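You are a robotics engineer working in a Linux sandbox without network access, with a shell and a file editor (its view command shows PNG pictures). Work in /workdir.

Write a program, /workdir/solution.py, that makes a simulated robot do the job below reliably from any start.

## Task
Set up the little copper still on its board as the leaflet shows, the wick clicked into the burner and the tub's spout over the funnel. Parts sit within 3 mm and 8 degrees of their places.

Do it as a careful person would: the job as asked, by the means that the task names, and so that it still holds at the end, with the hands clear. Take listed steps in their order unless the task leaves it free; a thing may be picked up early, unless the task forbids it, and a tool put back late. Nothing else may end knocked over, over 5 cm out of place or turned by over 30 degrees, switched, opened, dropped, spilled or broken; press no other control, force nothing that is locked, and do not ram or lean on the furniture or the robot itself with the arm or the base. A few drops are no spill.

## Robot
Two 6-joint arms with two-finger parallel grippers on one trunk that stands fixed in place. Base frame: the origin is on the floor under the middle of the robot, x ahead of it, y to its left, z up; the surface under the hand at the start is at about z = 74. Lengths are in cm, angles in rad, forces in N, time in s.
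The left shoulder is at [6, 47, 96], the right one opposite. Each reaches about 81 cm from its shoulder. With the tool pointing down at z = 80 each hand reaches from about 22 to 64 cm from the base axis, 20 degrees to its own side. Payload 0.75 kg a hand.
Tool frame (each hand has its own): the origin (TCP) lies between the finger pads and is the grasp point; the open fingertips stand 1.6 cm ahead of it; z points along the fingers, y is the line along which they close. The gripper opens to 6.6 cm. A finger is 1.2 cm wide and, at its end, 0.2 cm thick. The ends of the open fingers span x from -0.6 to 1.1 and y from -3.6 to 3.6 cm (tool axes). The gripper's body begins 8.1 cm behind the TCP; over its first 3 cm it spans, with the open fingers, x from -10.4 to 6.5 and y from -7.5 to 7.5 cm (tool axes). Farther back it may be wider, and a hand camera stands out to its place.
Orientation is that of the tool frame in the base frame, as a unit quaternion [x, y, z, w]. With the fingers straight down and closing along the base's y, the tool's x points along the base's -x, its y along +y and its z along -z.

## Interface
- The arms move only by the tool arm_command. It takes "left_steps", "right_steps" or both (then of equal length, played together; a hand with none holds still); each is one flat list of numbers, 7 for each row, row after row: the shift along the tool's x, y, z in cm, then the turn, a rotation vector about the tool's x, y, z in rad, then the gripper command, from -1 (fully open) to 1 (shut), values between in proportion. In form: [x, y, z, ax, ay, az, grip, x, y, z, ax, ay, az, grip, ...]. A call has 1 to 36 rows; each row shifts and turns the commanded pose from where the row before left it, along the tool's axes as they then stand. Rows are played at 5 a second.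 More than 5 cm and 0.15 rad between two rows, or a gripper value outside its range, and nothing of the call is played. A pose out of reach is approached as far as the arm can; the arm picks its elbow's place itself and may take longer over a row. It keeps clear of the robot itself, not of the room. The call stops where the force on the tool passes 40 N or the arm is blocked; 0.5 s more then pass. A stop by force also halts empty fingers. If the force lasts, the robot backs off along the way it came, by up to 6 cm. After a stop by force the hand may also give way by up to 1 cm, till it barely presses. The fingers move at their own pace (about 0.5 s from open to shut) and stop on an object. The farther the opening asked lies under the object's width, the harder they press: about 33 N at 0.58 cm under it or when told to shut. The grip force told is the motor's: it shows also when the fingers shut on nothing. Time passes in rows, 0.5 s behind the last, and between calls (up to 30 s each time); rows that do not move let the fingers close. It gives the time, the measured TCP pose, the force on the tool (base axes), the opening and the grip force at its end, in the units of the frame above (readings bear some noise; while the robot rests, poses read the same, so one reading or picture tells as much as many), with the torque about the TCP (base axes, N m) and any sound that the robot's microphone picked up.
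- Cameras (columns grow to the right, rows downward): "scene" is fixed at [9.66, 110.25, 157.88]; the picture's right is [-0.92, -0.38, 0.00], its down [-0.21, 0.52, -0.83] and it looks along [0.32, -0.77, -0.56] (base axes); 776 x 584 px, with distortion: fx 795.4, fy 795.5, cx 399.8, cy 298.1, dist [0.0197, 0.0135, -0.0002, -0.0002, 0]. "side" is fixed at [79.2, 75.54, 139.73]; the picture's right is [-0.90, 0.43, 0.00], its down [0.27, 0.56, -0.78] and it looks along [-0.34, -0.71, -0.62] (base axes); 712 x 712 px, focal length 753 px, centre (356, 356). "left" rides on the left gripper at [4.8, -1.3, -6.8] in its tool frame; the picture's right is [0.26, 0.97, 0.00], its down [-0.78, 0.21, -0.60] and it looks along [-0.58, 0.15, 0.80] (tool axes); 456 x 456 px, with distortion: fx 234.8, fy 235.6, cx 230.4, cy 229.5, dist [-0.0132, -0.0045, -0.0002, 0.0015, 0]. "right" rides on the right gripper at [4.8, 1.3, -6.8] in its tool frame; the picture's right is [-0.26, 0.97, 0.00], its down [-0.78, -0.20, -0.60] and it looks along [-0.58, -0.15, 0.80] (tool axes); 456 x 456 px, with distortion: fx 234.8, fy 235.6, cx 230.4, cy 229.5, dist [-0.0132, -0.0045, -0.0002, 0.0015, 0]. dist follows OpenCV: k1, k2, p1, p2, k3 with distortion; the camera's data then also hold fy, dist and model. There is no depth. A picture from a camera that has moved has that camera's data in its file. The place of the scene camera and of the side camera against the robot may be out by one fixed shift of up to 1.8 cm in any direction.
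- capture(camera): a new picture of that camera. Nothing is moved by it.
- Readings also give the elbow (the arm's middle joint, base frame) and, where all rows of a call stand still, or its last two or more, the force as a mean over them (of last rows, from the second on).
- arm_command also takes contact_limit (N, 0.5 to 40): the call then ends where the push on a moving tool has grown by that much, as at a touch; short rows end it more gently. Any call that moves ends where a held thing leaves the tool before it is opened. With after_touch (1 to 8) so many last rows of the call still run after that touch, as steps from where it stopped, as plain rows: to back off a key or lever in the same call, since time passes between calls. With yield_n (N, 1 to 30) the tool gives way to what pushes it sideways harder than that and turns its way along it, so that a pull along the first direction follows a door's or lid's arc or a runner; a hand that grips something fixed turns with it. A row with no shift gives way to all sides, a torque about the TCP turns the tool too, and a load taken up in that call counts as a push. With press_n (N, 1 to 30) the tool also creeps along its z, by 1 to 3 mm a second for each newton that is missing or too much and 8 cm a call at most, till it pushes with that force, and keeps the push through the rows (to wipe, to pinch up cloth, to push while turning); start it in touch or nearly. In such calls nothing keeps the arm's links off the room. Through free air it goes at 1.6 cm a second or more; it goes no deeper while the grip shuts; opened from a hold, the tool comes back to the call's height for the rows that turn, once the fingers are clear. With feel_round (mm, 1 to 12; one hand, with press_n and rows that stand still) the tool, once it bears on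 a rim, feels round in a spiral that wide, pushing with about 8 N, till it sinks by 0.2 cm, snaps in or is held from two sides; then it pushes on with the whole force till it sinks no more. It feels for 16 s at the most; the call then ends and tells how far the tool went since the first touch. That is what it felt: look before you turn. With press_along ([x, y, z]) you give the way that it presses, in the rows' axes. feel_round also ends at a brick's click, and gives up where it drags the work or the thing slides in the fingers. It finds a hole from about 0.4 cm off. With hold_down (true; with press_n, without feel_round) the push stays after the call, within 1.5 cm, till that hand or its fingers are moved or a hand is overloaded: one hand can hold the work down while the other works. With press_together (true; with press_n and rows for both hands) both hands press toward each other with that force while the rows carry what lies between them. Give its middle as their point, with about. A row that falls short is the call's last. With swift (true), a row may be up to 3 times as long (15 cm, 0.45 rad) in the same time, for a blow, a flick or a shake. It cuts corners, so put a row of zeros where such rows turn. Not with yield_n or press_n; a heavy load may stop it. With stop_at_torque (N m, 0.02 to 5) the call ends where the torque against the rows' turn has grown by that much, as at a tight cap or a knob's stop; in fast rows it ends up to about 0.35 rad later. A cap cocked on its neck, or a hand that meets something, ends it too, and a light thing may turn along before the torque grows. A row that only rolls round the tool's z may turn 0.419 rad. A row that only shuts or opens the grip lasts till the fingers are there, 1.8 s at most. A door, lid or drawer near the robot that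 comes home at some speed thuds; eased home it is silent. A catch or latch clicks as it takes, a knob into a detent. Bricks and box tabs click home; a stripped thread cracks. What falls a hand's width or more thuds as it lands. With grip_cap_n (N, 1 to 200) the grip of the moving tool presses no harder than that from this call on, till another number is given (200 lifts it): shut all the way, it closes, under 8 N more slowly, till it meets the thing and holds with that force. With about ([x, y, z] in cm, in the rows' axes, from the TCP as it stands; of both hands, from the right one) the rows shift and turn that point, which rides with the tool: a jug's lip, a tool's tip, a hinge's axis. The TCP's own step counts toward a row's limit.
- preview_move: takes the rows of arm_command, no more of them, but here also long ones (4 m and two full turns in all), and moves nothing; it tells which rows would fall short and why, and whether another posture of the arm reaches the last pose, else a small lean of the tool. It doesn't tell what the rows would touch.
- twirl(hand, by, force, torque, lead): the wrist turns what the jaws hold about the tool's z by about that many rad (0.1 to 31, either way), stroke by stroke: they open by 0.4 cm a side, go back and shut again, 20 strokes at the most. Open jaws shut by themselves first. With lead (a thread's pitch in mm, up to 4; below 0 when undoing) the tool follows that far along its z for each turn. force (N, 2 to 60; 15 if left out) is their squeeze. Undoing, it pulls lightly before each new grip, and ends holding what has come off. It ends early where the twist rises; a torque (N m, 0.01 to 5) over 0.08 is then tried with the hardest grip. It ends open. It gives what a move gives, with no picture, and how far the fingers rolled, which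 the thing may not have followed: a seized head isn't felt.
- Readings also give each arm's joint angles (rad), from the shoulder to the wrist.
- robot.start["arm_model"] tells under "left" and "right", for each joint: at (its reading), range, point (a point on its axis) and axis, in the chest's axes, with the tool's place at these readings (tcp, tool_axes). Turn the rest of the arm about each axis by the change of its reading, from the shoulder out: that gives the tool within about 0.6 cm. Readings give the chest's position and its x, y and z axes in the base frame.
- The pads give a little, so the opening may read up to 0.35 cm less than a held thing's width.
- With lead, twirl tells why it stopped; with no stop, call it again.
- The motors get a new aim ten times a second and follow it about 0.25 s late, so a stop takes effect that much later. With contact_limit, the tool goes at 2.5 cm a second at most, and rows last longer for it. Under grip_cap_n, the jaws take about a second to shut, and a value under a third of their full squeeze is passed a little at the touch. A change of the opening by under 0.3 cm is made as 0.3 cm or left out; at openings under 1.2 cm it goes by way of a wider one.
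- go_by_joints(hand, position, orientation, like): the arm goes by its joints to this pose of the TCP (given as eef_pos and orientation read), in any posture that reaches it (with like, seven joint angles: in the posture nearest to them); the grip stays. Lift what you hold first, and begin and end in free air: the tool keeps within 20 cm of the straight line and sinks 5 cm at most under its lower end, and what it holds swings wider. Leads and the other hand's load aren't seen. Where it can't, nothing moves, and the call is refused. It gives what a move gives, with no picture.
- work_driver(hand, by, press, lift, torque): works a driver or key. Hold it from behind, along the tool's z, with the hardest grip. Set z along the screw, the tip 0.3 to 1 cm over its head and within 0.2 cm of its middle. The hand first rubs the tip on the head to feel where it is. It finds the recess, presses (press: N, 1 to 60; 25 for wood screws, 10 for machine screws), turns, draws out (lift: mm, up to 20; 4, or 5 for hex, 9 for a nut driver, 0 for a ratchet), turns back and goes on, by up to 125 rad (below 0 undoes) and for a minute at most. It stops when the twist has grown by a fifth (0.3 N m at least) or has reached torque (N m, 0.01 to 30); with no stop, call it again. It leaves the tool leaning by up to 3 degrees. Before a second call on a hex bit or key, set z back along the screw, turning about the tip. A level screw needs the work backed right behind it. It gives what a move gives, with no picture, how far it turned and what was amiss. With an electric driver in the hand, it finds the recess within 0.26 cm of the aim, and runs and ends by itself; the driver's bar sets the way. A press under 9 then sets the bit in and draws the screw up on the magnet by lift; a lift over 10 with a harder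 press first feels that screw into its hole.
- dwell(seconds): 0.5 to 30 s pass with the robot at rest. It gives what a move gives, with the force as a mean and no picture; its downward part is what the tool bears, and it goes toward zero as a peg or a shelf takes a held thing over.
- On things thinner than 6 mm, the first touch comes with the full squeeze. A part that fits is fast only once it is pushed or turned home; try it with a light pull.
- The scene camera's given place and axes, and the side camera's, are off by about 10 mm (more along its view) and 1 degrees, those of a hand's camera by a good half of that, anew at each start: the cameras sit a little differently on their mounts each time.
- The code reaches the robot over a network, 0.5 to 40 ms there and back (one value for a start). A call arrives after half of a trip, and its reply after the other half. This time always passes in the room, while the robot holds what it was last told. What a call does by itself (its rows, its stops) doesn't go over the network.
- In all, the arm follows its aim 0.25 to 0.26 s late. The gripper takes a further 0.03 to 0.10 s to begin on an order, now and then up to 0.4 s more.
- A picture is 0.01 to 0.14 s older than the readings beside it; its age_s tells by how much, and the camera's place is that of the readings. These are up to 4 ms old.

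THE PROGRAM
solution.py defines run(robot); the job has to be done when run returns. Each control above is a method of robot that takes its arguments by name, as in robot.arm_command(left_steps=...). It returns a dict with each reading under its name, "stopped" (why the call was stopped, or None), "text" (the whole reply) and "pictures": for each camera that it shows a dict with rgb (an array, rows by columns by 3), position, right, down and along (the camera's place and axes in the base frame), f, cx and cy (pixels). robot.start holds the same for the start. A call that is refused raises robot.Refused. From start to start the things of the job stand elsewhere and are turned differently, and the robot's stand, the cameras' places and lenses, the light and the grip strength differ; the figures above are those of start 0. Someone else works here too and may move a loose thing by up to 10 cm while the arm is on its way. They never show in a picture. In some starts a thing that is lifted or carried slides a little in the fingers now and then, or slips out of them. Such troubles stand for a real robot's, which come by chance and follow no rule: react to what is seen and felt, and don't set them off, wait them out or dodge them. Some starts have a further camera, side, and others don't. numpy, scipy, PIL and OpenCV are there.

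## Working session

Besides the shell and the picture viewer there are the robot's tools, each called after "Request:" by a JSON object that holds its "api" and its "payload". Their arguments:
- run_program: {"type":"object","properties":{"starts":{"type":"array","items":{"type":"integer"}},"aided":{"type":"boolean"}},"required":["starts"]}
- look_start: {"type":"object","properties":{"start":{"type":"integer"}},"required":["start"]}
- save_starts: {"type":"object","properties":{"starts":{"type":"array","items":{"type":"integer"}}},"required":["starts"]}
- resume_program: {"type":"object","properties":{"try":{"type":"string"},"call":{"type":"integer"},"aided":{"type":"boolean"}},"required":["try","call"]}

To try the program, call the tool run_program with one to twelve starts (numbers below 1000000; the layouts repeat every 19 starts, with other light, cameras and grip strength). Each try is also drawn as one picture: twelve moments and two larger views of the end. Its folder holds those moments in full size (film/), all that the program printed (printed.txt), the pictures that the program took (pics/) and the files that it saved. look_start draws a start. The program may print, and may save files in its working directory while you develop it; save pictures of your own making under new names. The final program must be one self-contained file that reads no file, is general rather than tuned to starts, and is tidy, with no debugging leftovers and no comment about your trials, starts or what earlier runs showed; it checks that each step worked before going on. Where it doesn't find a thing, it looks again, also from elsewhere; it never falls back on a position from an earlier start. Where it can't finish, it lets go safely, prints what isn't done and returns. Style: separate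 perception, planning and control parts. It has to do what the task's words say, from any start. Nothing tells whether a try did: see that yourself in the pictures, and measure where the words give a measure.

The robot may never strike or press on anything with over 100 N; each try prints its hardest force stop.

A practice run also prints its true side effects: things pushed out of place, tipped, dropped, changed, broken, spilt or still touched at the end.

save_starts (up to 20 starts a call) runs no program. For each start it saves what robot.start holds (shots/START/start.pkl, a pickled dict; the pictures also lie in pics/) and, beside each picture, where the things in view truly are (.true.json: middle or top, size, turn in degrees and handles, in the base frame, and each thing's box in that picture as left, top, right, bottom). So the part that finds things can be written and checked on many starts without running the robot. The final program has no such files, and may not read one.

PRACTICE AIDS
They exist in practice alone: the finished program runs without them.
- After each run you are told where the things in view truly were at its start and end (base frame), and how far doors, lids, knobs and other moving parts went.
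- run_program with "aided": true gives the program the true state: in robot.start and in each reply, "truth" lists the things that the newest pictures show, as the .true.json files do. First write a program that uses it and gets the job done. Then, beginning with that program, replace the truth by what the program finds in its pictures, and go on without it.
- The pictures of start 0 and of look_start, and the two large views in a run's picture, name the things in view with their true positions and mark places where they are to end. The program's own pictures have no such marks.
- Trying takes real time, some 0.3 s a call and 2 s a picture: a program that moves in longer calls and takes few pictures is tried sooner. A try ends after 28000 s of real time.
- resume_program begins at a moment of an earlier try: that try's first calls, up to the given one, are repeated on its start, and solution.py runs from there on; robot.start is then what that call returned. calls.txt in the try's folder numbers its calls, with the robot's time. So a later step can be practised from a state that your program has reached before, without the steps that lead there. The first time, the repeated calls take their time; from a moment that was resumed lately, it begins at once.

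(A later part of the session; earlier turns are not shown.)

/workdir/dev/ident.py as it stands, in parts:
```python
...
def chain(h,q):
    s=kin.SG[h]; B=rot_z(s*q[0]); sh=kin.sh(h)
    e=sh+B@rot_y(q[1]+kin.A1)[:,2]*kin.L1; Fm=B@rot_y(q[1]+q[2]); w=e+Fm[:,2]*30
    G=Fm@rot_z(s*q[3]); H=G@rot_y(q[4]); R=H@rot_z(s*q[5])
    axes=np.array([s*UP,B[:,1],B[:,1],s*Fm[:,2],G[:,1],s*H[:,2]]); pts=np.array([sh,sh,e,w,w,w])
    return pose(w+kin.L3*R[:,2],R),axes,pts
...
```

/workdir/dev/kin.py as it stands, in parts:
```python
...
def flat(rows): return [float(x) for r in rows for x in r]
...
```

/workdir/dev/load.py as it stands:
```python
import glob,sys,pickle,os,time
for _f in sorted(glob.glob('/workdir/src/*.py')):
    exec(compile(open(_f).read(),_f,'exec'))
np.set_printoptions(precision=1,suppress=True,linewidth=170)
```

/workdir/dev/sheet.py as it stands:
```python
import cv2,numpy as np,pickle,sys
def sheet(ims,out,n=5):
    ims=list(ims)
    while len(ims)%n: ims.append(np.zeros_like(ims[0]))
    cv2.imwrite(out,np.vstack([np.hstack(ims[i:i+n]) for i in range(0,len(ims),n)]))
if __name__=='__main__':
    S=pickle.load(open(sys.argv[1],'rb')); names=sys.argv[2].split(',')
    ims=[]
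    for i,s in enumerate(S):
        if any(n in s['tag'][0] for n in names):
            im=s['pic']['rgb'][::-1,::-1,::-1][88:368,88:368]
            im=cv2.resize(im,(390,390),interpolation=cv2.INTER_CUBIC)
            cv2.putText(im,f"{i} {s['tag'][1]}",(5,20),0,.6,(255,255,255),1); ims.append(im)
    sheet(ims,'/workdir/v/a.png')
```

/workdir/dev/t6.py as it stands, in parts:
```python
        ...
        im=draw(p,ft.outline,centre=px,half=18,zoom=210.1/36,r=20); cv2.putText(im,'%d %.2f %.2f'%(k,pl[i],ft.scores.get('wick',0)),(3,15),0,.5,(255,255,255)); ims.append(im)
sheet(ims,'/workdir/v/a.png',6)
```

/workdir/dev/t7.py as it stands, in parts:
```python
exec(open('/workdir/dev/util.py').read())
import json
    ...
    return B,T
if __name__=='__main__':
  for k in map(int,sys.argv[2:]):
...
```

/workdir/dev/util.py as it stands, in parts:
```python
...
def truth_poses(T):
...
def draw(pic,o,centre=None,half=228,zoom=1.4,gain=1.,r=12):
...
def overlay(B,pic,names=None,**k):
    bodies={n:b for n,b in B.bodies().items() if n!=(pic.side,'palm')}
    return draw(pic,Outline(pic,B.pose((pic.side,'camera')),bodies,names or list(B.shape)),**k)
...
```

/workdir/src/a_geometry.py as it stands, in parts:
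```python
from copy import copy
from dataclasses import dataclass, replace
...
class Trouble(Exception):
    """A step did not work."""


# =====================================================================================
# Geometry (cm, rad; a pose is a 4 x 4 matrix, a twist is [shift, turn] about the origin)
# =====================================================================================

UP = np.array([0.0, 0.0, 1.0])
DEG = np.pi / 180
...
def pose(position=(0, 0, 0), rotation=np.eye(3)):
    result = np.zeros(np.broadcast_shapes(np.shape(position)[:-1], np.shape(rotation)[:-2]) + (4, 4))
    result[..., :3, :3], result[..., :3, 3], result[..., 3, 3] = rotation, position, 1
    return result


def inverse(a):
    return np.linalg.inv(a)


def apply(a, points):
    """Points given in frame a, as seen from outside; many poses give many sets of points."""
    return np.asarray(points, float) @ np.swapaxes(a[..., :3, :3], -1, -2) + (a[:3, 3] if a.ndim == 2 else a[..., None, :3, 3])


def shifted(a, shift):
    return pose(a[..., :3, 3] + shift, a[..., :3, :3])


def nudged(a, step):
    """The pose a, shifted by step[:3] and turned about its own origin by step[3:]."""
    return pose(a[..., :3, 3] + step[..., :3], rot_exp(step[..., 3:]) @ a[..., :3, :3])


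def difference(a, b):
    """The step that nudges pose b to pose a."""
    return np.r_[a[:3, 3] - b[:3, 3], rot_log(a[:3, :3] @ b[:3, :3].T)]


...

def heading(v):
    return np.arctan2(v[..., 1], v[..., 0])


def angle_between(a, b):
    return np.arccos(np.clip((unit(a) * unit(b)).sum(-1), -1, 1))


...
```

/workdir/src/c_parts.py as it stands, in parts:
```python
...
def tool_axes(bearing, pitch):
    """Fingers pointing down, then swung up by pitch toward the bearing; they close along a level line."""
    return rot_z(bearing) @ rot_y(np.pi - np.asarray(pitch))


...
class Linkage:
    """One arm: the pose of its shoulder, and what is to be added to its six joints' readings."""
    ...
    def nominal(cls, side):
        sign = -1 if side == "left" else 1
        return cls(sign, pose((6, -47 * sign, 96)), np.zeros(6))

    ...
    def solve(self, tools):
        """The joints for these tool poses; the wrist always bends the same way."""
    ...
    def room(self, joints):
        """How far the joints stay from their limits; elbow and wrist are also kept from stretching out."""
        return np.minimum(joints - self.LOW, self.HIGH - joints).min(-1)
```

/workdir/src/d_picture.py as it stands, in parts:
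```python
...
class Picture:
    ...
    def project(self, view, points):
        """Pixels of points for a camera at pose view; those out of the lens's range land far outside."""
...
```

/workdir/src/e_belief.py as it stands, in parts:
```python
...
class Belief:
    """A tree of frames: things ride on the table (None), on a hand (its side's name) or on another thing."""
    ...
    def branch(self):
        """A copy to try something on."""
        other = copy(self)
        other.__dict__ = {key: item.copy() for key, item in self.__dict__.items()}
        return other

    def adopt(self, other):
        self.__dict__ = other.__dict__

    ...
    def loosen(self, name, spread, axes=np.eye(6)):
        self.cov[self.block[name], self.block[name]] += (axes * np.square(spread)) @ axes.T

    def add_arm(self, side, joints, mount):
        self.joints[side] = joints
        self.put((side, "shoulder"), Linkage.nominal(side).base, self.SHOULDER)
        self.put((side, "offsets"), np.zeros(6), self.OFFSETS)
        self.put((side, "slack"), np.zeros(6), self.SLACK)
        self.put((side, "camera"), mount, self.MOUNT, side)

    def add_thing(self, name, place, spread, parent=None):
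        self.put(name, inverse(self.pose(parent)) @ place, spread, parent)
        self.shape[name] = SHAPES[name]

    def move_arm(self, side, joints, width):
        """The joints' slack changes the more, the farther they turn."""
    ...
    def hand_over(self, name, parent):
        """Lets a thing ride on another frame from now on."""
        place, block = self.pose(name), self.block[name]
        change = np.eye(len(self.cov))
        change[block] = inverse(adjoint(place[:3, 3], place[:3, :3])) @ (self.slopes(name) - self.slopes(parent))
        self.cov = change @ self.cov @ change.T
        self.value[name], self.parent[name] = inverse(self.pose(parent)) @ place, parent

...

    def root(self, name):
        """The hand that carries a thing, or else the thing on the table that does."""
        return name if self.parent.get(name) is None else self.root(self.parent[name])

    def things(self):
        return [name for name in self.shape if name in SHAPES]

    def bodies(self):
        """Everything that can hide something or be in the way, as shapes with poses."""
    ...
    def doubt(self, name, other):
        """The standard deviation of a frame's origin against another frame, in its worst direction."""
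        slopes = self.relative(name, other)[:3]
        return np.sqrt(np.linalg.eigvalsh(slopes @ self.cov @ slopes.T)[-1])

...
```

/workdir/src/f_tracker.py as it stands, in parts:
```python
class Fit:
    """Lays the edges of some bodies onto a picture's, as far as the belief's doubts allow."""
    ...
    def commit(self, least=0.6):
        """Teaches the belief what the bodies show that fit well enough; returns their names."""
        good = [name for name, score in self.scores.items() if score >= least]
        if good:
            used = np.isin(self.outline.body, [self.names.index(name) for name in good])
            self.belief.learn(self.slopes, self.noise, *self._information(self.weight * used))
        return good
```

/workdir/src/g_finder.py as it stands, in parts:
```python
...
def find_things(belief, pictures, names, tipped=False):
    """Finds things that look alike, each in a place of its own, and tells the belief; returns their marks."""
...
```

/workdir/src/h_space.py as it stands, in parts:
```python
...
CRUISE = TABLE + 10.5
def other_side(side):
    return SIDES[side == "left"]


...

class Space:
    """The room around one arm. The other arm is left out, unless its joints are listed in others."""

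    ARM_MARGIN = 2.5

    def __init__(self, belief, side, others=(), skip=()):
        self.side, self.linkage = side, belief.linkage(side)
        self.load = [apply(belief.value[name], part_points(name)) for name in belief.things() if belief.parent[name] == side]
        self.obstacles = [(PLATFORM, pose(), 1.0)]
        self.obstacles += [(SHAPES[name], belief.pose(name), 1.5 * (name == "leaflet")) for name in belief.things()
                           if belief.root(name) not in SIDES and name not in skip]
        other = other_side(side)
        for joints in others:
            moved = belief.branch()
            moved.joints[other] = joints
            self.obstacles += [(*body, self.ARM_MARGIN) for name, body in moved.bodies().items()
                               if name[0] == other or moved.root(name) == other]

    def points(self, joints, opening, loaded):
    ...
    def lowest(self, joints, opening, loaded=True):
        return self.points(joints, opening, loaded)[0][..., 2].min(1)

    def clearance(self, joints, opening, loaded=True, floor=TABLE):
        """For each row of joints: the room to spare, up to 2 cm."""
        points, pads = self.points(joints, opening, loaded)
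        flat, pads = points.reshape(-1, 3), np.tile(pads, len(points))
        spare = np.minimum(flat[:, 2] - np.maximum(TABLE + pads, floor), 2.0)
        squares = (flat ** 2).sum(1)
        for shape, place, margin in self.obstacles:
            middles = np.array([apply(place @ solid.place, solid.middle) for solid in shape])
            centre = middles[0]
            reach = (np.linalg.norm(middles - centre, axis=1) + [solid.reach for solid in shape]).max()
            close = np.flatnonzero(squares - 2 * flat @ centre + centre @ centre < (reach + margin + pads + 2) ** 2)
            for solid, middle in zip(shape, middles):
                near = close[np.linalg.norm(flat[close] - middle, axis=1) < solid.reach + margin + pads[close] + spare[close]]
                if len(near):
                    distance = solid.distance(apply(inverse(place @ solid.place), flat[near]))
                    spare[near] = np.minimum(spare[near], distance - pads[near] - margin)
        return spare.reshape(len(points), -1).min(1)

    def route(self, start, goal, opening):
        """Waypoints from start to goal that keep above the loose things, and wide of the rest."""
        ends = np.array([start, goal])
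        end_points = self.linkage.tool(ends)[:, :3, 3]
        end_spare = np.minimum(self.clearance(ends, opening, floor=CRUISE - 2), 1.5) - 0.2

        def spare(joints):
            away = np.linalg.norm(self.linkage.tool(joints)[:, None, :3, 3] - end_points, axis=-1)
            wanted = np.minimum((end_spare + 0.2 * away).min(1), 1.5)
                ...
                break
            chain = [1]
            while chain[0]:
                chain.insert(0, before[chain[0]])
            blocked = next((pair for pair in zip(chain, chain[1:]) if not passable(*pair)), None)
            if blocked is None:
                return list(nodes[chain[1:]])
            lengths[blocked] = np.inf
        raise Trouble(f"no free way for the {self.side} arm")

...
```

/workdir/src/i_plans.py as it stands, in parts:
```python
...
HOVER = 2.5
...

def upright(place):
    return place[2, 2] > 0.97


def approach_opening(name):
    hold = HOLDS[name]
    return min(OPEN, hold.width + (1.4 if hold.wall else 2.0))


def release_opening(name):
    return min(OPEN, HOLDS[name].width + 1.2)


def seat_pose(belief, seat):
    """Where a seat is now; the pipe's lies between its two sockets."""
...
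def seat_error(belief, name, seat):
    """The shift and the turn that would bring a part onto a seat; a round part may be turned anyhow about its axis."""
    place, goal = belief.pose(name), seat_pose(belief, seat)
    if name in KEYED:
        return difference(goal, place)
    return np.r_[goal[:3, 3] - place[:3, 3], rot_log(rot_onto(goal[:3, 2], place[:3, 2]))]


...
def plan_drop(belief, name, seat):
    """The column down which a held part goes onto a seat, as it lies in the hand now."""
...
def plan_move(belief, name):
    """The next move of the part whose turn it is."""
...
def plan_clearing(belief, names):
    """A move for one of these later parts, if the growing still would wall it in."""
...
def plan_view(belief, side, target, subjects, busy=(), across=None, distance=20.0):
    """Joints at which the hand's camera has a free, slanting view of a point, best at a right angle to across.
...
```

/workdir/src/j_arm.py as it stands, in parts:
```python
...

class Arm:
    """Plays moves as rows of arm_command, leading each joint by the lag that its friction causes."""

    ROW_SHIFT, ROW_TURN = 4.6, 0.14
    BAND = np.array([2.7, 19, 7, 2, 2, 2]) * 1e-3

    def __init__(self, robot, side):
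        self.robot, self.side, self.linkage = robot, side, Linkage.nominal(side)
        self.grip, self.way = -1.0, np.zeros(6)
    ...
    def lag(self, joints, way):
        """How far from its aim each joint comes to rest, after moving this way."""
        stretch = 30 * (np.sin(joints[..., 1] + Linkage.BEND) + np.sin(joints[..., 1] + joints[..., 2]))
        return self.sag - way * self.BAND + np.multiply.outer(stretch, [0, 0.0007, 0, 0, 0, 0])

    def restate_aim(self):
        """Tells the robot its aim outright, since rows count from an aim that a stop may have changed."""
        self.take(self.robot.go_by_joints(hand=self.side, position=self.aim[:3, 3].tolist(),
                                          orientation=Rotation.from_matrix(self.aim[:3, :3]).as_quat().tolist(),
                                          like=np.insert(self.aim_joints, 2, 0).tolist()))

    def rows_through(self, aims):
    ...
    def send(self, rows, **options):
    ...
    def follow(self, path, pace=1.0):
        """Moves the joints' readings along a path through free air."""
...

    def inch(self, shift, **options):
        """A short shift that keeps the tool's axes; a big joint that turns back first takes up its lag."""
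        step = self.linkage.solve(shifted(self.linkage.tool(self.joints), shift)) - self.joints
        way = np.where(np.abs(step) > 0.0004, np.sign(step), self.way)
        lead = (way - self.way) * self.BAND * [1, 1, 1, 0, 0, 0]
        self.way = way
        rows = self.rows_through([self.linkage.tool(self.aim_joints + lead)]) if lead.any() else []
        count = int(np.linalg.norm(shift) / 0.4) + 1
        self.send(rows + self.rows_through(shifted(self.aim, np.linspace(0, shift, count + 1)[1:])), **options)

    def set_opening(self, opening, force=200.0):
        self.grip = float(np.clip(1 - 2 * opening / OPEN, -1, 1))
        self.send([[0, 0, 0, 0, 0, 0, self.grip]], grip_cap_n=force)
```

```bash
cd /workdir && cat >> src/f_tracker.py <<'E'


SURE = 0.7
JOLT = np.array([1, 1, 1, 0.25, 0.25, 0.25])


def jolt(belief, name, size):
    """Allows for a thing having moved by about size; one that stands on the table stays level."""
    level = belief.parent[name] is None and upright(belief.pose(name))
    belief.loosen(name, size * JOLT * ((1, 1, 0, 0, 0, 0.4) if level else 1))


def track(belief, picture, watched):
    """Follows the things near the camera, group by group; returns how well each that shows fits.

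    The watched things come last, and are also sought farther from where they are believed to be.
    """
    groups, scores = {}, {}
    for name in belief.things():
        if np.linalg.norm(belief.pose(name)[:3, 3] - picture.told[:3, 3]) < 42 and name != "leaflet":
            groups.setdefault(belief.root(name), []).append(name)
    for names in sorted(groups.values(), key=lambda names: (any(name in watched for name in names), -len(names))):
        best = Fit(belief.branch(), picture, names)
        for name in (name for name in names if name in watched):
            for size in (0.25, 0.9):
                if best.scores.get(name, 1) < 0.95 - 0.15 * size:
                    trial = belief.branch()
                    jolt(trial, name, size)
                    fit = Fit(trial, picture, names)
                    if fit.scores.get(name, 0) > max(best.scores[name] + 0.05, SURE):
                        best = fit
        best.commit(SURE)
        belief.adopt(best.belief)
        scores.update(best.scores)
    return scores
E
python - <<'E'
p='/workdir/src/i_plans.py'; s=open(p).read()
u='''def upright(place):
    return place[2, 2] > 0.97


'''
s=s.replace(u,''); open(p,'w').write(s)
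p='/workdir/src/a_geometry.py'; s=open(p).read()
s=s.replace('def heading(v):',u+'def heading(v):'); open(p,'w').write(s)
p='/workdir/src/j_arm.py'; s=open(p).read()
a=s.index('    def inch('); b=s.index('    def set_opening')
s=s[:a]+'''    def inch(self, step, **options):
        """A short step of the tool; a big joint that turns back first takes up its lag."""
        change = self.linkage.solve(nudged(self.linkage.tool(self.joints), step)) - self.joints
        way = np.where(np.abs(change) > 0.0004, np.sign(change), self.way)
        lead = (way - self.way) * self.BAND * [1, 1, 1, 0, 0, 0]
        self.way = way
        rows = self.rows_through([self.linkage.tool(self.aim_joints + lead)]) if lead.any() else []
        count = int(np.linalg.norm(step * [1, 1, 1, 15, 15, 15]) / 0.4) + 1
        self.send(rows + self.rows_through(nudged(self.aim, np.linspace(0, step, count + 1)[1:])), **options)

'''+s[b:]
open(p,'w').write(s)
E
cat > src/k_rig.py <<'E'

# =====================================================================================
# Control: both arms with their cameras, moving about and looking
# =====================================================================================

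# For the left hand: x, y, bearing and pitch of the tool, and the opening.
SURVEY = [(37, 14, -0.1, -0.17, 3.5), (49, 14, -0.2, 0.28, OPEN), (50, 42, 0, 0.26, 1.0), (37, 42, 0, -0.17, OPEN)]
PARKED = (30, 40, 0, 0.1)
ALIKE = ("thermometer", "sieve", "funnel")


class Rig:
    def __init__(self, robot):
        self.robot, self.belief, self.mounts = robot, Belief(), {}
        self.arms = {side: Arm(robot, side) for side in SIDES}
        self.doubted = set()
        for side, arm in self.arms.items():
            self.mounts[side] = inverse(arm.linkage.tool(arm.joints)) @ Picture(side, robot.start["pictures"][side]).told
            self.belief.add_arm(side, arm.joints, self.mounts[side])
            with self.moving(side):
                arm.restate_aim()

    @contextmanager
    def moving(self, side):
        """Lends out an arm, and tells the belief afterwards where it has got to."""
        try:
            yield self.arms[side]
        finally:
            self.belief.move_arm(side, self.arms[side].joints, self.arms[side].width)

    def held(self, side):
        return next((name for name in self.belief.things() if self.belief.parent[name] == side), None)

    def picture(self, side):
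        """The camera's told pose gives the joints more finely than their own readings do."""
        picture = Picture(side, self.robot.capture(camera=side)["pictures"][side])
        with self.moving(side) as arm:
            arm.joints = arm.linkage.solve(picture.told @ inverse(self.mounts[side]))
        picture.arms = {name: (arm.joints, arm.width) for name, arm in self.arms.items()}
        return picture

    def look(self, sides, watched):
        """Updates the belief from these cameras; returns each thing's best score."""
        scores = {}
        for picture in [self.picture(side) for side in sides]:
            for name, score in track(self.belief, picture, watched).items():
                scores[name] = max(score, scores.get(name, 0))
        self.doubted = {name for name in self.doubted | set(scores)
                        if scores.get(name, 0) < (SURE if name in self.doubted else 0.5)}
        return scores

    def posture(self, side, x, y, bearing, pitch, height=103.0):
        """The joints for a pose given for the left hand, or for its mirror image."""
        mirror = -self.arms[side].linkage.sign
        return self.arms[side].linkage.solve(pose((x, mirror * y, height), tool_axes(mirror * bearing, pitch)))

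    def glide(self, side, tool, pace=0.5):
        """Moves the tool along a straight line, as far as the arm reaches."""
        linkage, start = self.belief.linkage(side), self.belief.pose(side)
        step = difference(tool, start)
        path = linkage.solve(nudged(start, np.linspace(0, step, int(np.linalg.norm(step) / 2.5) + 2)[1:]))
        path = list(takewhile(lambda joints: linkage.room(joints) > -0.05, path))
        if path:
            with self.moving(side) as arm:
                arm.follow(path, pace)

    def rise(self, side, least=0.0):
        """Lifts a hand, and what it holds, straight up out of the loose things."""
        height = max(least, CRUISE - Space(self.belief, side).lowest(self.belief.joints[side][None], OPEN)[0])
        if height > 0.8:
            self.glide(side, shifted(self.belief.pose(side), height * UP))

    def travel(self, side, postures, opening=None):
        """Goes to the first of these postures; the other arm makes way if it is near any of them."""
        other = other_side(side)
        self.rise(side)
        if Space(self.belief, side, [self.belief.joints[other]], self.belief.things()).clearance(postures, OPEN, floor=0,
                                                                                                table=0).min() < 0:
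            self.park(other)
        try:
            self._route(side, postures[0], opening)
        except NoWay:
            self.park(other)
            self._route(side, postures[0], opening)

    def _route(self, side, goal, opening):
        space = Space(self.belief, side, [self.belief.joints[other_side(side)]])
        with self.moving(side) as arm:
            path = space.route(arm.joints, goal, max(arm.width, opening or 0))
            if opening is not None:
                arm.grip = grip_for(opening)
            arm.follow(path, 0.7)

    def park(self, side):
        self.rise(side)
        self._route(side, self.posture(side, *PARKED), None)

    def take_view(self, side, target, subjects, **wishes):
        """Brings a free hand's camera to a view of a point; tells whether there is one."""
        busy = wishes.pop("busy", [self.belief.joints[other_side(side)]])
        joints = None if self.held(side) else plan_view(self.belief, side, target, subjects, busy, **wishes)
        if joints is None:
            return False
        try:
            self.rise(side)
            self._route(side, joints, OPEN)
        except NoWay:
            return False
        return True

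    def survey(self):
        """Pictures of the whole table from above, by the free hands."""
        pictures = []
        for side in (side for side in SIDES if not self.held(side)):
            if not self.held(other_side(side)):
                self.park(other_side(side))
            space = Space(self.belief, side, [self.belief.joints[other_side(side)]])
            for *place, opening in SURVEY:
                postures = np.array([self.posture(side, *place, height) for height in (101, 106, 111)])
                free = postures[(space.clearance(postures, OPEN) > 1.5) & (space.linkage.room(postures) > 0)]
                if len(free):
                    self.travel(side, free[:1], opening)
                    pictures.append(self.picture(side))
                    self._calibrate(pictures[-1])
        return pictures

    def _calibrate(self, picture):
        """The fingers in a picture show how the camera sits on its mount."""
        fit = Fit(self.belief, picture, [(picture.side, sign) for sign in FINGERS])
        if len(fit.scores) == 2 and min(fit.scores.values()) > 0.85:
            fit.commit()

    def close_ups(self, name, distance):
        """Pictures from two sides of the place where a thing is believed to be."""
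        target, pictures, across = self.belief.pose(name)[:3, 3], [], None
        sides = sorted(SIDES, key=lambda side: np.linalg.norm(Linkage.nominal(side).base[:3, 3] - target))
        for side in (sides[0], sides[0], sides[1], sides[1]):
            if len(pictures) < 2 and not self.held(side):
                if not self.held(other_side(side)):
                    self.park(other_side(side))
                if self.take_view(side, target, [name], across=across, distance=distance):
                    pictures.append(self.picture(side))
                    across = target - pictures[-1].told[:3, 3]
        return pictures

    def search(self, pictures, names, tipped=False):
        """Looks for things in earlier pictures; returns those that were not found."""
        found = find_things(self.belief, pictures, names, tipped)
        for side, arm in self.arms.items():
            self.belief.move_arm(side, arm.joints, arm.width)
        self.doubted -= set(found)
        return [name for name in names if name not in found]

    def find_again(self, name):
        """Looks for a thing where it was last seen, then around there, then all over the table."""
        pictures = []
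        for distance in (16, 28, None):
            if distance is None or name in self.belief.shape:
                pictures += self.close_ups(name, distance) if distance else self.survey()
                if pictures and not self.search(pictures, [name], tipped=True):
                    return
        raise Trouble(f"the {name} is not to be found")
E
cat > src/l_skills.py <<'E'

# =====================================================================================
# Control: taking a part, setting it down and pressing the wick home
# =====================================================================================


class Handler:
    SETTLED = (0.07, 0.07, 0.02, 0.004, 0.004, 0.03)
    RETRIES = [(0, 0, 0), (0, 0, 0), (0.1, 0, 0), (-0.1, 0, 0), (0, 0.1, 0), (0, -0.1, 0)]

    def __init__(self, rig):
        self.rig, self.belief = rig, rig.belief

    def inch(self, side, step):
        with self.rig.moving(side) as arm:
            arm.inch(step)

    def set_opening(self, side, opening, force=200.0):
        with self.rig.moving(side) as arm:
            arm.set_opening(opening, force)
        self.belief.loosen((side, "slack"), Belief.SLACK)

    def confirm(self, sides, name):
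        if self.rig.look(sides, [name]).get(name, 0) < SURE:
            self.rig.doubted.add(name)
            raise Trouble(f"the {name} is not where it was believed to be")

    def pick(self, name, column):
        rig, belief, side, hold = self.rig, self.belief, column.side, HOLDS[name]
        planned = belief.pose(name)
        rig.travel(side, column.postures(belief), approach_opening(name))
        self.confirm([side], name)
        if np.linalg.norm(belief.pose(name)[:3, 3] - planned[:3, 3]) > 1.5:
            raise Trouble(f"the {name} has moved")

        def grip():
            return belief.pose(name) @ inverse(planned) @ column.tool

        rig.glide(side, shifted(grip(), HOVER * UP))
        self.confirm([side], name)
        for height in (0.7, 0.0, 0.0, 0.0):
            step = difference(shifted(grip(), height * UP), belief.pose(side))
            if np.linalg.norm(step[:3]) > 0.09:
                self.inch(side, step * np.repeat([1, height > 0], 3))
                rig.look([side], [name])
        self.set_opening(side, 0, hold.force)
        if not -0.45 < rig.arms[side].width - hold.width < 0.3:
            self.set_opening(side, approach_opening(name))
            rig.doubted.add(name)
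            raise Trouble(f"the fingers did not close on the {name} as they should")
        belief.hand_over(name, side)
        jolt(belief, name, 0.1)
        self.inch(side, np.r_[HOVER * UP, 0, 0, 0])
        self.check_hold(name, [side], 0.1)
        rig.rise(side, column.rise - HOVER)

    def check_hold(self, name, sides, size):
        """Measures how a part lies in the hand, where it may have slid by about size."""
        side = self.belief.parent[name]
        jolt(self.belief, name, size)
        scores = self.rig.look(sides, [name])
        if scores.get(name, 0) < SURE or self.rig.arms[side].width < HOLDS[name].width - 0.6:
            raise Trouble(f"the {name} has slipped")
        return scores

    def place(self, name, seat):
        rig, belief, side = self.rig, self.belief, self.belief.parent[name]
        column = plan_drop(belief, name, seat)
        postures, sides = column.postures(belief), [side]
        rig.travel(side, postures)
        mouth = seat_pose(belief, seat)[:3, 3] + seat.depth * UP
        if seat.base and rig.take_view(other_side(side), mouth, [name, seat.base], busy=postures,
                                       across=column.tool[:3, 2] - column.tool[:3, 0]):
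            sides.insert(0, other_side(side))
        if seat.base:
            self.confirm(sides, belief.root(seat.base))
        self.check_hold(name, sides, 0.1)
        for bias in self.RETRIES:
            if self.insert(name, seat, sides, np.array(bias)):
                return self.release(name, seat, sides, column.rise)
        raise Trouble(f"the {name} does not go into its place")

    def steer(self, name, seat, sides, height, bias, turn=False):
        """One step toward a height over the seat, then a look; returns the shift that is still lacking."""
        belief, side = self.belief, self.belief.parent[name]
        step = seat_error(belief, name, seat) + np.r_[bias + height * UP, 0, 0, 0]
        step[3:] *= turn and np.linalg.norm(step[3:]) > (0.008 if name == "pipe" else 0.015)
        tool = nudged(belief.pose(name), step) @ inverse(belief.value[name])
        if np.linalg.norm(step[:3]) > 3 or step[2] > 0.6:
            self.rig.glide(side, tool)
        else:
            self.inch(side, difference(tool, belief.pose(side)))
        touching = height < seat.depth + 0.1
        jolt(belief, name, 0.06 if touching else 0.02)
        if touching:
            belief.loosen((side, "slack"), 0.5 * Belief.SLACK)
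            for support in belief.chain(seat.base):
                jolt(belief, support, 0.02)
        self.rig.look(sides, [name])
        return seat_error(belief, name, seat)[:3] + bias + height * UP

    def insert(self, name, seat, sides, bias):
        """Lines a part up over its seat and lowers it; tells whether it went in."""
        self.steer(name, seat, sides, seat.depth + HOVER, bias, turn=True)
        self.steer(name, seat, sides, seat.depth + 1.3, bias, turn=True)
        for gap in (0.6, 0.45, 0.35, 0.25, 0.2, 0.2):
            lacking = self.steer(name, seat, sides, seat.depth + gap, bias)
            if gap < 0.5 and np.linalg.norm(lacking[:2]) < (0.05 if seat.base else 0.3):
                break
        end = seat.early or -0.15
        for height in [*np.arange(seat.depth - 0.5, end + 0.4, -1.2), end]:
            for _ in range(2):
                lacking = self.steer(name, seat, sides, height, bias)
                if -lacking[2] < 0.15 + max(-height, 0):
                    break
            else:
                return False
        return True

    def release(self, name, seat, sides, rise):
        belief, side = self.belief, self.belief.parent[name]
        belief.hand_over(name, seat.base)
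        self.set_opening(side, release_opening(name))
        jolt(belief, name, 0.1)
        self.rig.look(sides, [name])
        self.inch(side, np.r_[HOVER * UP, 0, 0, 0])
        jolt(belief, name, 0.05)
        self.confirm(sides, name)
        self.rig.rise(side, rise - HOVER)
        self.settle(name, seat)

    def settle(self, name, seat):
        """Checks that a part sits on its seat, and tells the belief that it rests there."""
        error = seat_error(self.belief, name, seat)
        if seat.base and (np.linalg.norm(error[:2]) > 0.3 or not -0.25 - seat.early < error[2] < 0.25
                          or np.linalg.norm(error[3:]) > 6 * DEG):
            self.belief.hand_over(name, None)
            raise Trouble(f"the {name} does not sit in its place")
        if seat.base:
            place = nudged(self.belief.pose(name), error * (0, 0, not seat.early, 1, 1, 0))
            if name not in KEYED:
                place[:3, :3] = seat_pose(self.belief, seat)[:3, :3]
            self.belief.add_thing(name, place, self.SETTLED, seat.base)
E
cat > src/m_job.py <<'E'

# =====================================================================================
# The job
# =====================================================================================

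SEARCH_ORDER = [(name,) for name in ("board", "holder", "leaflet", "boiler", "tub", "trivet", "pillar", "coil", "helmet",
                                     "burner", "flask")] + [ALIKE, ("wick",)]


class Job:
    PATIENCE = 14

    def __init__(self, robot):
        self.rig = Rig(robot)
        self.belief, self.handler = self.rig.belief, Handler(self.rig)
        self.todo = list(SEATS)

    def take_stock(self):
        self.belief.add_thing("holder", pose(), np.zeros(6))
        self.belief.add_thing("pipe", IN_HOLDER["pipe"], (0.08, 0.08, 0.05, 0.015, 0.01, 0.01), "holder")
        pictures = self.rig.survey()
        for names in SEARCH_ORDER:
            self.rig.doubted.update(self.rig.search(pictures, names))
        self.rig.doubted.add("wick")

    def step(self):
        rig, belief, name = self.rig, self.belief, self.todo[0]
        if name in rig.doubted:
            return rig.find_again(name)
        move = plan_clearing(belief, self.todo[1:]) or plan_move(belief, name)
        self.handler.pick(move.name, move.column)
        self.handler.place(move.name, move.seat)
        if move.seat is SEATS[name]:
            self.todo.remove(name)

    def run(self):
        self.take_stock()
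        while self.todo:
            self.step()
        for side in SIDES:
            self.rig.park(side)
E
python - <<'E'
p='/workdir/src/a_geometry.py'; s=open(p).read()
s=s.replace('from copy import copy','from contextlib import contextmanager\nfrom copy import copy')
s=s.replace('''    """A step did not work."""
''','''    """A step did not work."""


class NoWay(Trouble):
    """There is no free route."""
''')
open(p,'w').write(s)
p='/workdir/src/h_space.py'; s=open(p).read()
s=s.replace('raise Trouble(f"no free way','raise NoWay(f"no free way')
open(p,'w').write(s)
p='/workdir/src/j_arm.py'; s=open(p).read()
s=s.replace('''class Arm:''','''def grip_for(opening):
    return float(np.clip(1 - 2 * opening / OPEN, -1, 1))


class Arm:''').replace('self.grip = float(np.clip(1 - 2 * opening / OPEN, -1, 1))','self.grip = grip_for(opening)')
open(p,'w').write(s)
p='/workdir/src/e_belief.py'; s=open(p).read()
s=s.replace('''    def root(self, name):
        """The hand that carries a thing, or else the thing on the table that does."""
        return name if self.parent.get(name) is None else self.root(self.parent[name])
''','''    def chain(self, name):
        """A frame, the one that it rides on, and so on."""
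        return [] if name is None else [name] + self.chain(self.parent.get(name))

    def root(self, name):
        """The hand that carries a thing, or else the thing on the table that does."""
        return self.chain(name)[-1]
''')
open(p,'w').write(s)
p='/workdir/src/k_rig.py'; s=open(p).read()
s=s.replace('''        if Space(self.belief, side, [self.belief.joints[other]], self.belief.things()).clearance(postures, OPEN, floor=0,
                                                                                                table=0).min() < 0:
''','''        if Space(self.belief, side).crowded(postures, self.belief.joints[other]):
''')
open(p,'w').write(s)
p='/workdir/src/h_space.py'; s=open(p).read()
s=s.replace('''        other = other_side(side)
        for joints in others:
            moved = belief.branch()
            moved.joints[other] = joints
            self.obstacles += [(*body, self.ARM_MARGIN) for name, body in moved.bodies().items()
                               if name[0] == other or moved.root(name) == other]
''','''        self.obstacles += [body for joints in others for body in self._other_arm(joints)]

    def _other_arm(self, joints):
        other, moved = other_side(self.side), self.belief.branch()
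        moved.joints[other] = joints
        return [(*body, self.ARM_MARGIN) for name, body in moved.bodies().items()
                if name[0] == other or moved.root(name) == other]

    def crowded(self, postures, other_joints):
        """Whether the other arm is in the way of any of these postures."""
        points, pads = self.points(postures, OPEN, True)
        return spare_room(points, pads, self._other_arm(other_joints)).min() < 0
''')
s=s.replace("self.side, self.linkage = side, belief.linkage(side)","self.belief, self.side, self.linkage = belief, side, belief.linkage(side)")
a=s.index("        flat, pads = points.reshape(-1, 3), np.tile"); b=s.index("    def route(")
body=s[a:b]
s=s[:a]+'''        over_table = (points[..., 2] - np.maximum(TABLE + pads, floor)).min(1)
        return np.minimum(spare_room(points, pads, self.obstacles), over_table)

'''+s[b:]
body='\n'.join(l[4:] for l in body.split('\n')).replace('self.obstacles','obstacles').replace("spare = np.minimum(flat[:, 2] - np.maximum(TABLE + pads, floor), 2.0)","spare = np.full(len(flat), 2.0)")
s=s.replace('class Space:','''def spare_room(points, pads, obstacles):
    """For each set of points: how much farther they are from the obstacles than need be, up to 2 cm."""
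'''+body+'\nclass Space:')
open(p,'w').write(s)
E
sed -n 30,75p src/h_space.py
```

```text
def spare_room(points, pads, obstacles):
    """For each set of points: how much farther they are from the obstacles than need be, up to 2 cm."""
    flat, pads = points.reshape(-1, 3), np.tile(pads, len(points))
    spare = np.full(len(flat), 2.0)
    squares = (flat ** 2).sum(1)
    for shape, place, margin in obstacles:
        middles = np.array([apply(place @ solid.place, solid.middle) for solid in shape])
        centre = middles[0]
        reach = (np.linalg.norm(middles - centre, axis=1) + [solid.reach for solid in shape]).max()
        close = np.flatnonzero(squares - 2 * flat @ centre + centre @ centre < (reach + margin + pads + 2) ** 2)
        for solid, middle in zip(shape, middles):
            near = close[np.linalg.norm(flat[close] - middle, axis=1) < solid.reach + margin + pads[close] + spare[close]]
            if len(near):
                distance = solid.distance(apply(inverse(place @ solid.place), flat[near]))
                spare[near] = np.minimum(spare[near], distance - pads[near] - margin)
    return spare.reshape(len(points), -1).min(1)


class Space:
    """The room around one arm. The other arm is left out, unless its joints are listed in others."""

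    ARM_MARGIN = 2.5

    def __init__(self, belief, side, others=(), skip=()):
        self.belief, self.side, self.linkage = belief, side, belief.linkage(side)
        self.load = [apply(belief.value[name], part_points(name)) for name in belief.things() if belief.parent[name] == side]
        self.obstacles = [(PLATFORM, pose(), 1.0)]
        self.obstacles += [(SHAPES[name], belief.pose(name), 1.5 * (name == "leaflet")) for name in belief.things()
                           if belief.root(name) not in SIDES and name not in skip]
        self.obstacles += [body for joints in others for body in self._other_arm(joints)]

    def _other_arm(self, joints):
        other, moved = other_side(self.side), self.belief.branch()
        moved.joints[other] = joints
        return [(*body, self.ARM_MARGIN) for name, body in moved.bodies().items()
                if name[0] == other or moved.root(name) == other]

    def crowded(self, postures, other_joints):
        """Whether the other arm is in the way of any of these postures."""
        points, pads = self.points(postures, OPEN, True)
        return spare_room(points, pads, self._other_arm(other_joints)).min() < 0

    def points(self, joints, opening, loaded):
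        """For each row of joints: points on the arm, and the room that each needs."""
        hand, signs, pads = hand_points(self.side)
```

```bash
cd /workdir && cat > dev/harness.py <<'E'
import os
os.environ['OMP_NUM_THREADS']='1'; os.environ['OPENBLAS_NUM_THREADS']='1'
exec(open('/workdir/dev/util.py').read())
import traceback,functools
cv2.setNumThreads(1)
np.set_printoptions(precision=2,suppress=True,linewidth=200)
LOGF=None; G=dict(n=0,t=0.,truth={},t0=time.time(),depth=0,pic=0)
def log(*a):
    global LOGF
    if LOGF is None: LOGF=open('log.txt','w'); os.makedirs('looks',exist_ok=True)
    print('%6.1f c%d'%(G['t'],G['n']),' '*G['depth'],*a,file=LOGF,flush=True)
class Spy:
    def __init__(s,r): s.r=r; s.start=r.start; s.Refused=r.Refused
    def __getattr__(s,k):
        f=getattr(s.r,k)
        def g(**kw):
            out=f(**kw); G['n']+=1; G['t']=out.get('time_s',G['t'])
            if k=='capture' and out.get('truth'): G['truth']=truth_poses(out['truth'])
            if out.get('stopped') or 'sound' in out.get('text','').lower() or 'heard' in out.get('text','').lower(): log('REPLY',k,out.get('stopped'),[l for l in out['text'].split('\n') if 'sound' in l.lower() or 'heard' in l.lower()])
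            G['last']=out if k!='capture' else G.get('last')
            return out
        return g
def short(a):
    if isinstance(a,Column): return 'col(%s %s lean%d b%d rise%.1f)'%(a.side,a.tool[:3,3],angle_between(-a.tool[:3,2],UP)/DEG,heading(-a.tool[:3,0])/DEG,a.rise)
    if isinstance(a,Seat): return 'seat(%s %s)'%(a.base,a.place[:3,3] if a.base is None else '')
    if isinstance(a,np.ndarray): return str(a) if a.size<=6 else '..'
    if isinstance(a,list) and a and not isinstance(a[0],str): return '..'
    if isinstance(a,float): return '%.2f'%a
    return str(a)[:60]
def trace(cls,*names):
    for n in names:
        def mk(f,n):
            def g(s,*a,**k):
                log(n,*map(short,a)); G['depth']+=1
                try: return f(s,*a,**k)
                except Trouble as e: log('TROUBLE in',n,e); raise
                finally: G['depth']-=1
            return g
        if hasattr(cls,n): setattr(cls,n,mk(getattr(cls,n),n))
trace(Handler,'pick','place','insert','release','click','press','put_down'); trace(Rig,'park','survey','find_again','take_view'); trace(Job,'recover','inspect')
_track=track
def track(B,pic,watched):
    G['pic']+=1; i=G['pic']; B0=B.branch(); t=time.process_time(); sc=_track(B,pic,watched); t=time.process_time()-t
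    pickle.dump((B0,pic.side,pic.arms,watched,dict(rgb=cv2.imencode('.png',pic.rgb)[1],f=pic.focal[0],fy=pic.focal[1],cx=pic.centre[0],cy=pic.centre[1],dist=pic.dist,position=pic.told[:3,3],right=pic.told[:3,0],down=pic.told[:3,1],along=pic.told[:3,2]),B.value,B.parent,G['truth']),open('looks/%03d.pkl'%i,'wb')) if not G.get('light') else None
    w=watched[0] if watched else None; extra=''
    if w in SEATS and B.parent.get(w) in SIDES:
        extra='inhand %s'%difference(B.value[w],B0.value[w])[:3]
    elif w in B.value: extra='moved %s'%difference(B.pose(w),B0.pose(w))[:3]
    log('L%d %s %s=%d'%(i,pic.side[0],w,100*sc.get(w,-.01)),extra,'|',' '.join('%s%d'%(n[:3],100*v) for n,v in sc.items() if n!=w),'%.2fs'%t)
    return sc
_steer=Handler.steer
def steer(s,name,seat,sides,height,bias,**k):
    out=_steer(s,name,seat,sides,height,bias,**k); side=s.belief.parent[name]; T=G['truth']; tr=''
    if name in T and seat.base in T and name not in('pipe','wick'): tr='true %s'%(apply(T[seat.base],seat.place[:3,3])-T[name][:3,3]+height*UP)
    log('steer h%.2f lack %s tilt %s doubt %.2f'%(height,out,seat_error(s.belief,name,seat)[3:]/DEG,s.belief.doubt(name,seat.base)),tr,'F',np.array(s.rig.arms[side].reply[side+'_contact_force']))
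    return out
Handler.steer=steer
_open=Handler.set_opening
def so(s,side,o,*a):
    _open(s,side,o,*a); log('opening %.2f -> %.2f'%(o,s.rig.arms[side].width))
Handler.set_opening=so
_settle=Handler.settle
def se(s,name,seat): log('settle',name,seat_error(s.belief,name,seat)*[1,1,1,57,57,57]); return _settle(s,name,seat)
Handler.settle=se
_ft=find_things
def find_things(B,pics,names,tipped=False):
    t=time.process_time(); m=_ft(B,pics,names,tipped)
    log('found',names,len(pics),{n:(round(float(v),2),B.pose(n)[:3,3].round(1).tolist(),int(angle_between(B.pose(n)[:3,2],UP)/DEG),int(heading(B.pose(n)[:3,0 if upright(B.pose(n)) else 2])/DEG)) for n,v in m.items()},'%.1fs'%(time.process_time()-t)); return m
def guarded(f):
    def run(robot):
        try: f(Spy(robot))
        except Exception: log(traceback.format_exc()); print(traceback.format_exc()[-300:])
        log('END real %.0f cpu %.0f'%(time.time()-G['t0'],time.process_time()))
    return run
E
cat > dev/see.py <<'E'
# python dev/see.py RUN i j k ... [half=..]: overlays of looks (belief after the look)
exec(open('/workdir/dev/util.py').read())
class U(pickle.Unpickler):
    def find_class(s,m,n): return globals()[n] if n in globals() and not m.startswith(('numpy','scipy')) else super().find_class(m,n)
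def load_look(run,i):
    B0,side,arms,w,d,val,par,T=U(open(f'/workdir/runs/{run}/looks/{i:03d}.pkl','rb')).load()
    d['rgb']=cv2.imdecode(d['rgb'],1); p=Picture(side,d); p.arms=arms; B=B0.branch(); B.value,B.parent=val,par
    return B0,B,p,w,T
if __name__=='__main__':
    o=dict(half=100,n=3,raw=0); o.update({a.split('=')[0]:int(a.split('=')[1]) for a in sys.argv[2:] if '=' in a}); ims=[]
    for i in [int(a) for a in sys.argv[2:] if '=' not in a]:
        B0,B,p,w,T=load_look(sys.argv[1],i)
        c=None if o['half']>=228 else p.project(B.pose((p.side,'camera')),apply(B.pose(w[0]),(0,0,1)))
        z=1290/o['n']/2/o['half']
        im=draw(p,None,c,o['half'],z,1.3) if o['raw'] else overlay(B,p,centre=c,half=o['half'],zoom=z,gain=1.3,r=10)
        cv2.putText(im,f'{i} {p.side}',(5,18),0,.55,(255,255,255),1); ims.append(im)
    sheet(ims,'/workdir/v/a.png',o['n'])
E
cat > solution.py <<'E'
exec(open('/workdir/dev/harness.py').read())
@guarded
def run(robot):
    job=Job(robot); job.todo=['burner','trivet','boiler']
    job.run()
E
```

```text
(no output)
```

Request:
{"api": "run_program", "payload": {"starts": [7], "aided": true}}

```text
start 7: the program ran to its end; ended at 56 s after 22 calls; force stops 0; side effects: none; picture: runs/017_start7/film.png
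truly, at the start (base frame, cm): still board middle [50.0, 0.1, 75.5], turned -95.0 degrees; spirit burner middle [38.4, 46.4, 75.3], turned -92.0 degrees; iron trivet middle [34.8, 36.5, 77.1], turned -10.0 degrees; copper boiler middle [53.0, 36.0, 78.4], turned -90.0 degrees; mash sieve middle [68.1, 30.0, 75.6], turned 128.0 degrees; copper helmet middle [51.6, 49.9, 77.3], turned -77.0 degrees; oak pillar middle [30.0, -21.3, 78.3], turned -102.0 degrees; cooling tub middle [48.3, -29.0, 77.9], turned -179.0 degrees; copper coil middle [32.8, -39.5, 78.2], turned -111.0 degrees; swan neck pipe middle [32.0, 0.7, 79.5], turned -98.0 degrees; dial thermometer middle [60.9, 20.6, 75.7], turned -152.0 degrees; blue flask middle [37.5, -27.2, 76.8], turned 107.0 degrees; small funnel middle [37.2, -20.0, 75.5], turned -107.0 degrees; wick plug middle [37.9, 27.0, 75.0], turned 93.0 degrees; pipe holder middle [32.4, 3.7, 76.5], turned -98.0 degrees
truly, at the end (base frame, cm): still board middle [50.0, 0.1, 75.5], turned -95.0 degrees; spirit burner middle [38.4, 46.4, 75.3], turned -92.0 degrees; iron trivet middle [34.8, 36.5, 77.1], turned -10.0 degrees; copper boiler middle [53.0, 36.0, 78.4], turned -90.0 degrees; mash sieve middle [68.1, 30.0, 75.6], turned 128.0 degrees; copper helmet middle [51.6, 49.9, 77.3], turned -77.0 degrees; oak pillar middle [30.0, -21.3, 78.3], turned -102.0 degrees; cooling tub middle [48.3, -29.0, 77.9], turned -179.0 degrees; copper coil middle [32.8, -39.5, 78.2], turned -111.0 degrees; swan neck pipe middle [32.0, 0.7, 79.5], turned -98.0 degrees; dial thermometer middle [60.9, 20.6, 75.7], turned -152.0 degrees; blue flask middle [37.5, -27.2, 76.8], turned 107.0 degrees; small funnel middle [37.2, -20.0, 75.5], turned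 -107.0 degrees; wick plug middle [37.9, 27.0, 75.0], turned 93.0 degrees; pipe holder middle [32.4, 3.7, 76.5], turned -98.0 degrees
src/k_rig.py", line 46, in look
    for name, score in track(self.belief, picture, watched).items():
                       ~~~~~^^^^^^^^^^^^^^^^^^^^^^^^^^^^^^^
  File "<string>", line 44, in track
_pickle.PicklingError: Can't pickle <class '<run_path>.Belief'>: import of module '<run_path>' failed
```

```bash
cd /workdir && python - <<'E'
p='dev/harness.py'; s=open(p).read()
s=s.replace("pickle.dump((B0,pic.side","pickle.dump(({k:v for k,v in B0.__dict__.items() if k!='shape'}|dict(shape=list(B0.shape)),pic.side")
open(p,'w').write(s)
p='dev/see.py'; s=open(p).read()
s=s.replace("    d['rgb']=cv2","    D=B0; B0=Belief(); B0.__dict__=D; B0.shape={n:SHAPES[n] if n in SHAPES else FINGERS[n[1]] for n in D['shape']}\n    d['rgb']=cv2")
open(p,'w').write(s)
E
cat runs/017_start7/log.txt | head -40
```

```text
   1.5 c2  survey
   1.5 c2   park right
  12.4 c11   park left
  22.1 c20  found ('board',) 8 {'board': (1.05, [50.0, -0.1, 74.0], 0, -94)} 3.2s
  22.1 c20  found ('holder',) 8 {'holder': (1.11, [32.6, 3.6, 74.0], 0, -97)} 2.9s
  22.1 c20  found ('leaflet',) 8 {'leaflet': (0.99, [68.2, 0.9, 74.0], 0, -93)} 2.9s
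  22.1 c20  found ('boiler',) 8 {'boiler': (1.07, [53.0, 35.9, 74.0], 0, -78)} 2.0s
  22.1 c20  found ('tub',) 8 {'tub': (1.0, [50.6, -29.0, 74.0], 0, -178)} 2.0s
  22.1 c20  found ('trivet',) 8 {'trivet': (1.03, [34.8, 36.5, 74.0], 0, 80)} 1.7s
  22.1 c20  found ('pillar',) 8 {'pillar': (1.05, [30.2, -21.3, 74.0], 0, 106)} 1.3s
  22.1 c20  found ('coil',) 8 {'coil': (1.1, [33.2, -39.5, 74.0], 0, 76)} 1.4s
  22.1 c20  found ('helmet',) 8 {'helmet': (1.13, [51.5, 49.8, 74.0], 0, -20)} 1.4s
  22.1 c20  found ('burner',) 8 {'burner': (1.07, [38.4, 46.3, 74.0], 0, 97)} 1.3s
  22.1 c20  found ('flask',) 8 {'flask': (1.01, [37.8, -27.1, 74.0], 0, -99)} 1.0s
  22.1 c20  found ('thermometer', 'sieve', 'funnel') 8 {'thermometer': (0.94, [61.2, 20.6, 74.0], 0, 86), 'sieve': (1.12, [68.4, 30.0, 74.0], 0, -160), 'funnel': (1.09, [37.5, -20.1, 74.0], 0, -179)} 6.7s
  22.1 c20  found ('wick',) 8 {'wick': (0.97, [37.8, 27.9, 75.9], 133, -75)} 5.2s
  22.1 c20  pick burner col(left [38.32 46.21 76.59] lean19 b67 rise10.5)
  55.7 c22  Traceback (most recent call last):
  File "<string>", line 71, in run
  File "solution.py", line 5, in run
    job.run()
    ~~~~~~~^^
  File "/workdir/src/m_job.py", line 39, in run
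    self.step()
    ~~~~~~~~~^^
  File "/workdir/src/m_job.py", line 31, in step
    self.handler.pick(move.name, move.column)
    ~~~~~~~~~~~~~~~~~^^^^^^^^^^^^^^^^^^^^^^^^
  File "<string>", line 35, in g
  File "/workdir/src/l_skills.py", line 32, in pick
    self.confirm([side], name)
    ~~~~~~~~~~~~^^^^^^^^^^^^^^
  File "/workdir/src/l_skills.py", line 24, in confirm
    if self.rig.look(sides, [name]).get(name, 0) < SURE:
       ~~~~~~~~~~~~~^^^^^^^^^^^^^^^
  File "/workdir/src/k_rig.py", line 46, in look
    for name, score in track(self.belief, picture, watched).items():
                       ~~~~~^^^^^^^^^^^^^^^^^^^^^^^^^^^^^^^
  File "<string>", line 44, in track
_pickle.PicklingError: Can't pickle <class '<run_path>.Belief'>: import of module '<run_path>' failed
```

Request:
{"api": "run_program", "payload": {"starts": [7], "aided": true}}

```text
start 7: the program ran to its end; ended at 67 s after 33 calls; force stops 0; side effects: none; picture: runs/018_start7/film.png
truly, at the start (base frame, cm): still board middle [50.0, 0.1, 75.5], turned -95.0 degrees; spirit burner middle [38.4, 46.4, 75.3], turned -92.0 degrees; iron trivet middle [34.8, 36.5, 77.1], turned -10.0 degrees; copper boiler middle [53.0, 36.0, 78.4], turned -90.0 degrees; mash sieve middle [68.1, 30.0, 75.6], turned 128.0 degrees; copper helmet middle [51.6, 49.9, 77.3], turned -77.0 degrees; oak pillar middle [30.0, -21.3, 78.3], turned -102.0 degrees; cooling tub middle [48.3, -29.0, 77.9], turned -179.0 degrees; copper coil middle [32.8, -39.5, 78.2], turned -111.0 degrees; swan neck pipe middle [32.0, 0.7, 79.5], turned -98.0 degrees; dial thermometer middle [60.9, 20.6, 75.7], turned -152.0 degrees; blue flask middle [37.5, -27.2, 76.8], turned 107.0 degrees; small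 funnel middle [37.2, -20.0, 75.5], turned -107.0 degrees; wick plug middle [37.9, 27.0, 75.0], turned 93.0 degrees; pipe holder middle [32.4, 3.7, 76.5], turned -98.0 degrees
truly, at the end (base frame, cm): still board middle [50.0, 0.1, 75.5], turned -95.0 degrees; spirit burner middle [38.9, 46.3, 75.3], turned -96.0 degrees; iron trivet middle [34.8, 36.5, 77.1], turned -10.0 degrees; copper boiler middle [53.0, 36.0, 78.4], turned -90.0 degrees; mash sieve middle [68.1, 30.0, 75.6], turned 128.0 degrees; copper helmet middle [51.6, 49.9, 77.3], turned -77.0 degrees; oak pillar middle [30.0, -21.3, 78.3], turned -102.0 degrees; cooling tub middle [48.3, -29.0, 77.9], turned -179.0 degrees; copper coil middle [32.8, -39.5, 78.2], turned -111.0 degrees; swan neck pipe middle [32.0, 0.7, 79.5], turned -98.0 degrees; dial thermometer middle [60.9, 20.6, 75.7], turned -152.0 degrees; blue flask middle [37.5, -27.2, 76.8], turned 107.0 degrees; small funnel middle [37.2, -20.0, 75.5], turned -107.0 degrees; wick plug middle [37.9, 27.0, 75.0], turned 93.0 degrees; pipe holder middle [32.4, 3.7, 76.5], turned -98.0 degrees
^^^^^^^^^^^^^^^^^^^^^^^^^^^^^^^^^^^^^^^^^^^^^
  File "/workdir/src/j_arm.py", line 72, in send
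    raise Trouble(f"the {self.side} arm stopped: {reason}")
<run_path>.Trouble: the left arm stopped: stopped in row 1 (left hand): the held thing left the tool; the commanded pose is now the measured one
```

```bash
cd /workdir && sed -n 17,32p runs/018_start7/log.txt | cut -c1-220; python dev/see.py 018_start7 1 2 3 4 half=130 n=2
```

```text
  22.2 c20  pick burner col(left [38.34 46.18 76.59] lean19 b72 rise10.5)
  56.0 c22   L1 l burner=86 moved [-0.04 -0.02 -0.  ] | hel95 0.23s
  57.6 c24   L2 l burner=89 moved [-0.02  0.03 -0.  ] | tri96 hel95 0.24s
  59.4 c26   L3 l burner=89 moved [-0.01 -0.   -0.  ] |  0.22s
  60.6 c28   L4 l burner=88 moved [ 0. -0.  0.] |  0.15s
  62.3 c29   opening 0.00 -> 4.44
  64.4 c31   L5 l burner=88 inhand [0.63 0.36 2.15] | hel93 0.37s
  66.0 c32   REPLY arm_command stopped in row 1 (left hand): the held thing left the tool; the commanded pose is now the measured one []
  66.7 c33   TROUBLE in pick the left arm stopped: stopped in row 1 (left hand): the held thing left the tool; the commanded pose is now the measured one
  66.7 c33  Traceback (most recent call last):
  File "<string>", line 71, in run
  File "solution.py", line 5, in run
    job.run()
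    ~~~~~~~^^
  File "/workdir/src/m_job.py", line 39, in run
    self.step()
```

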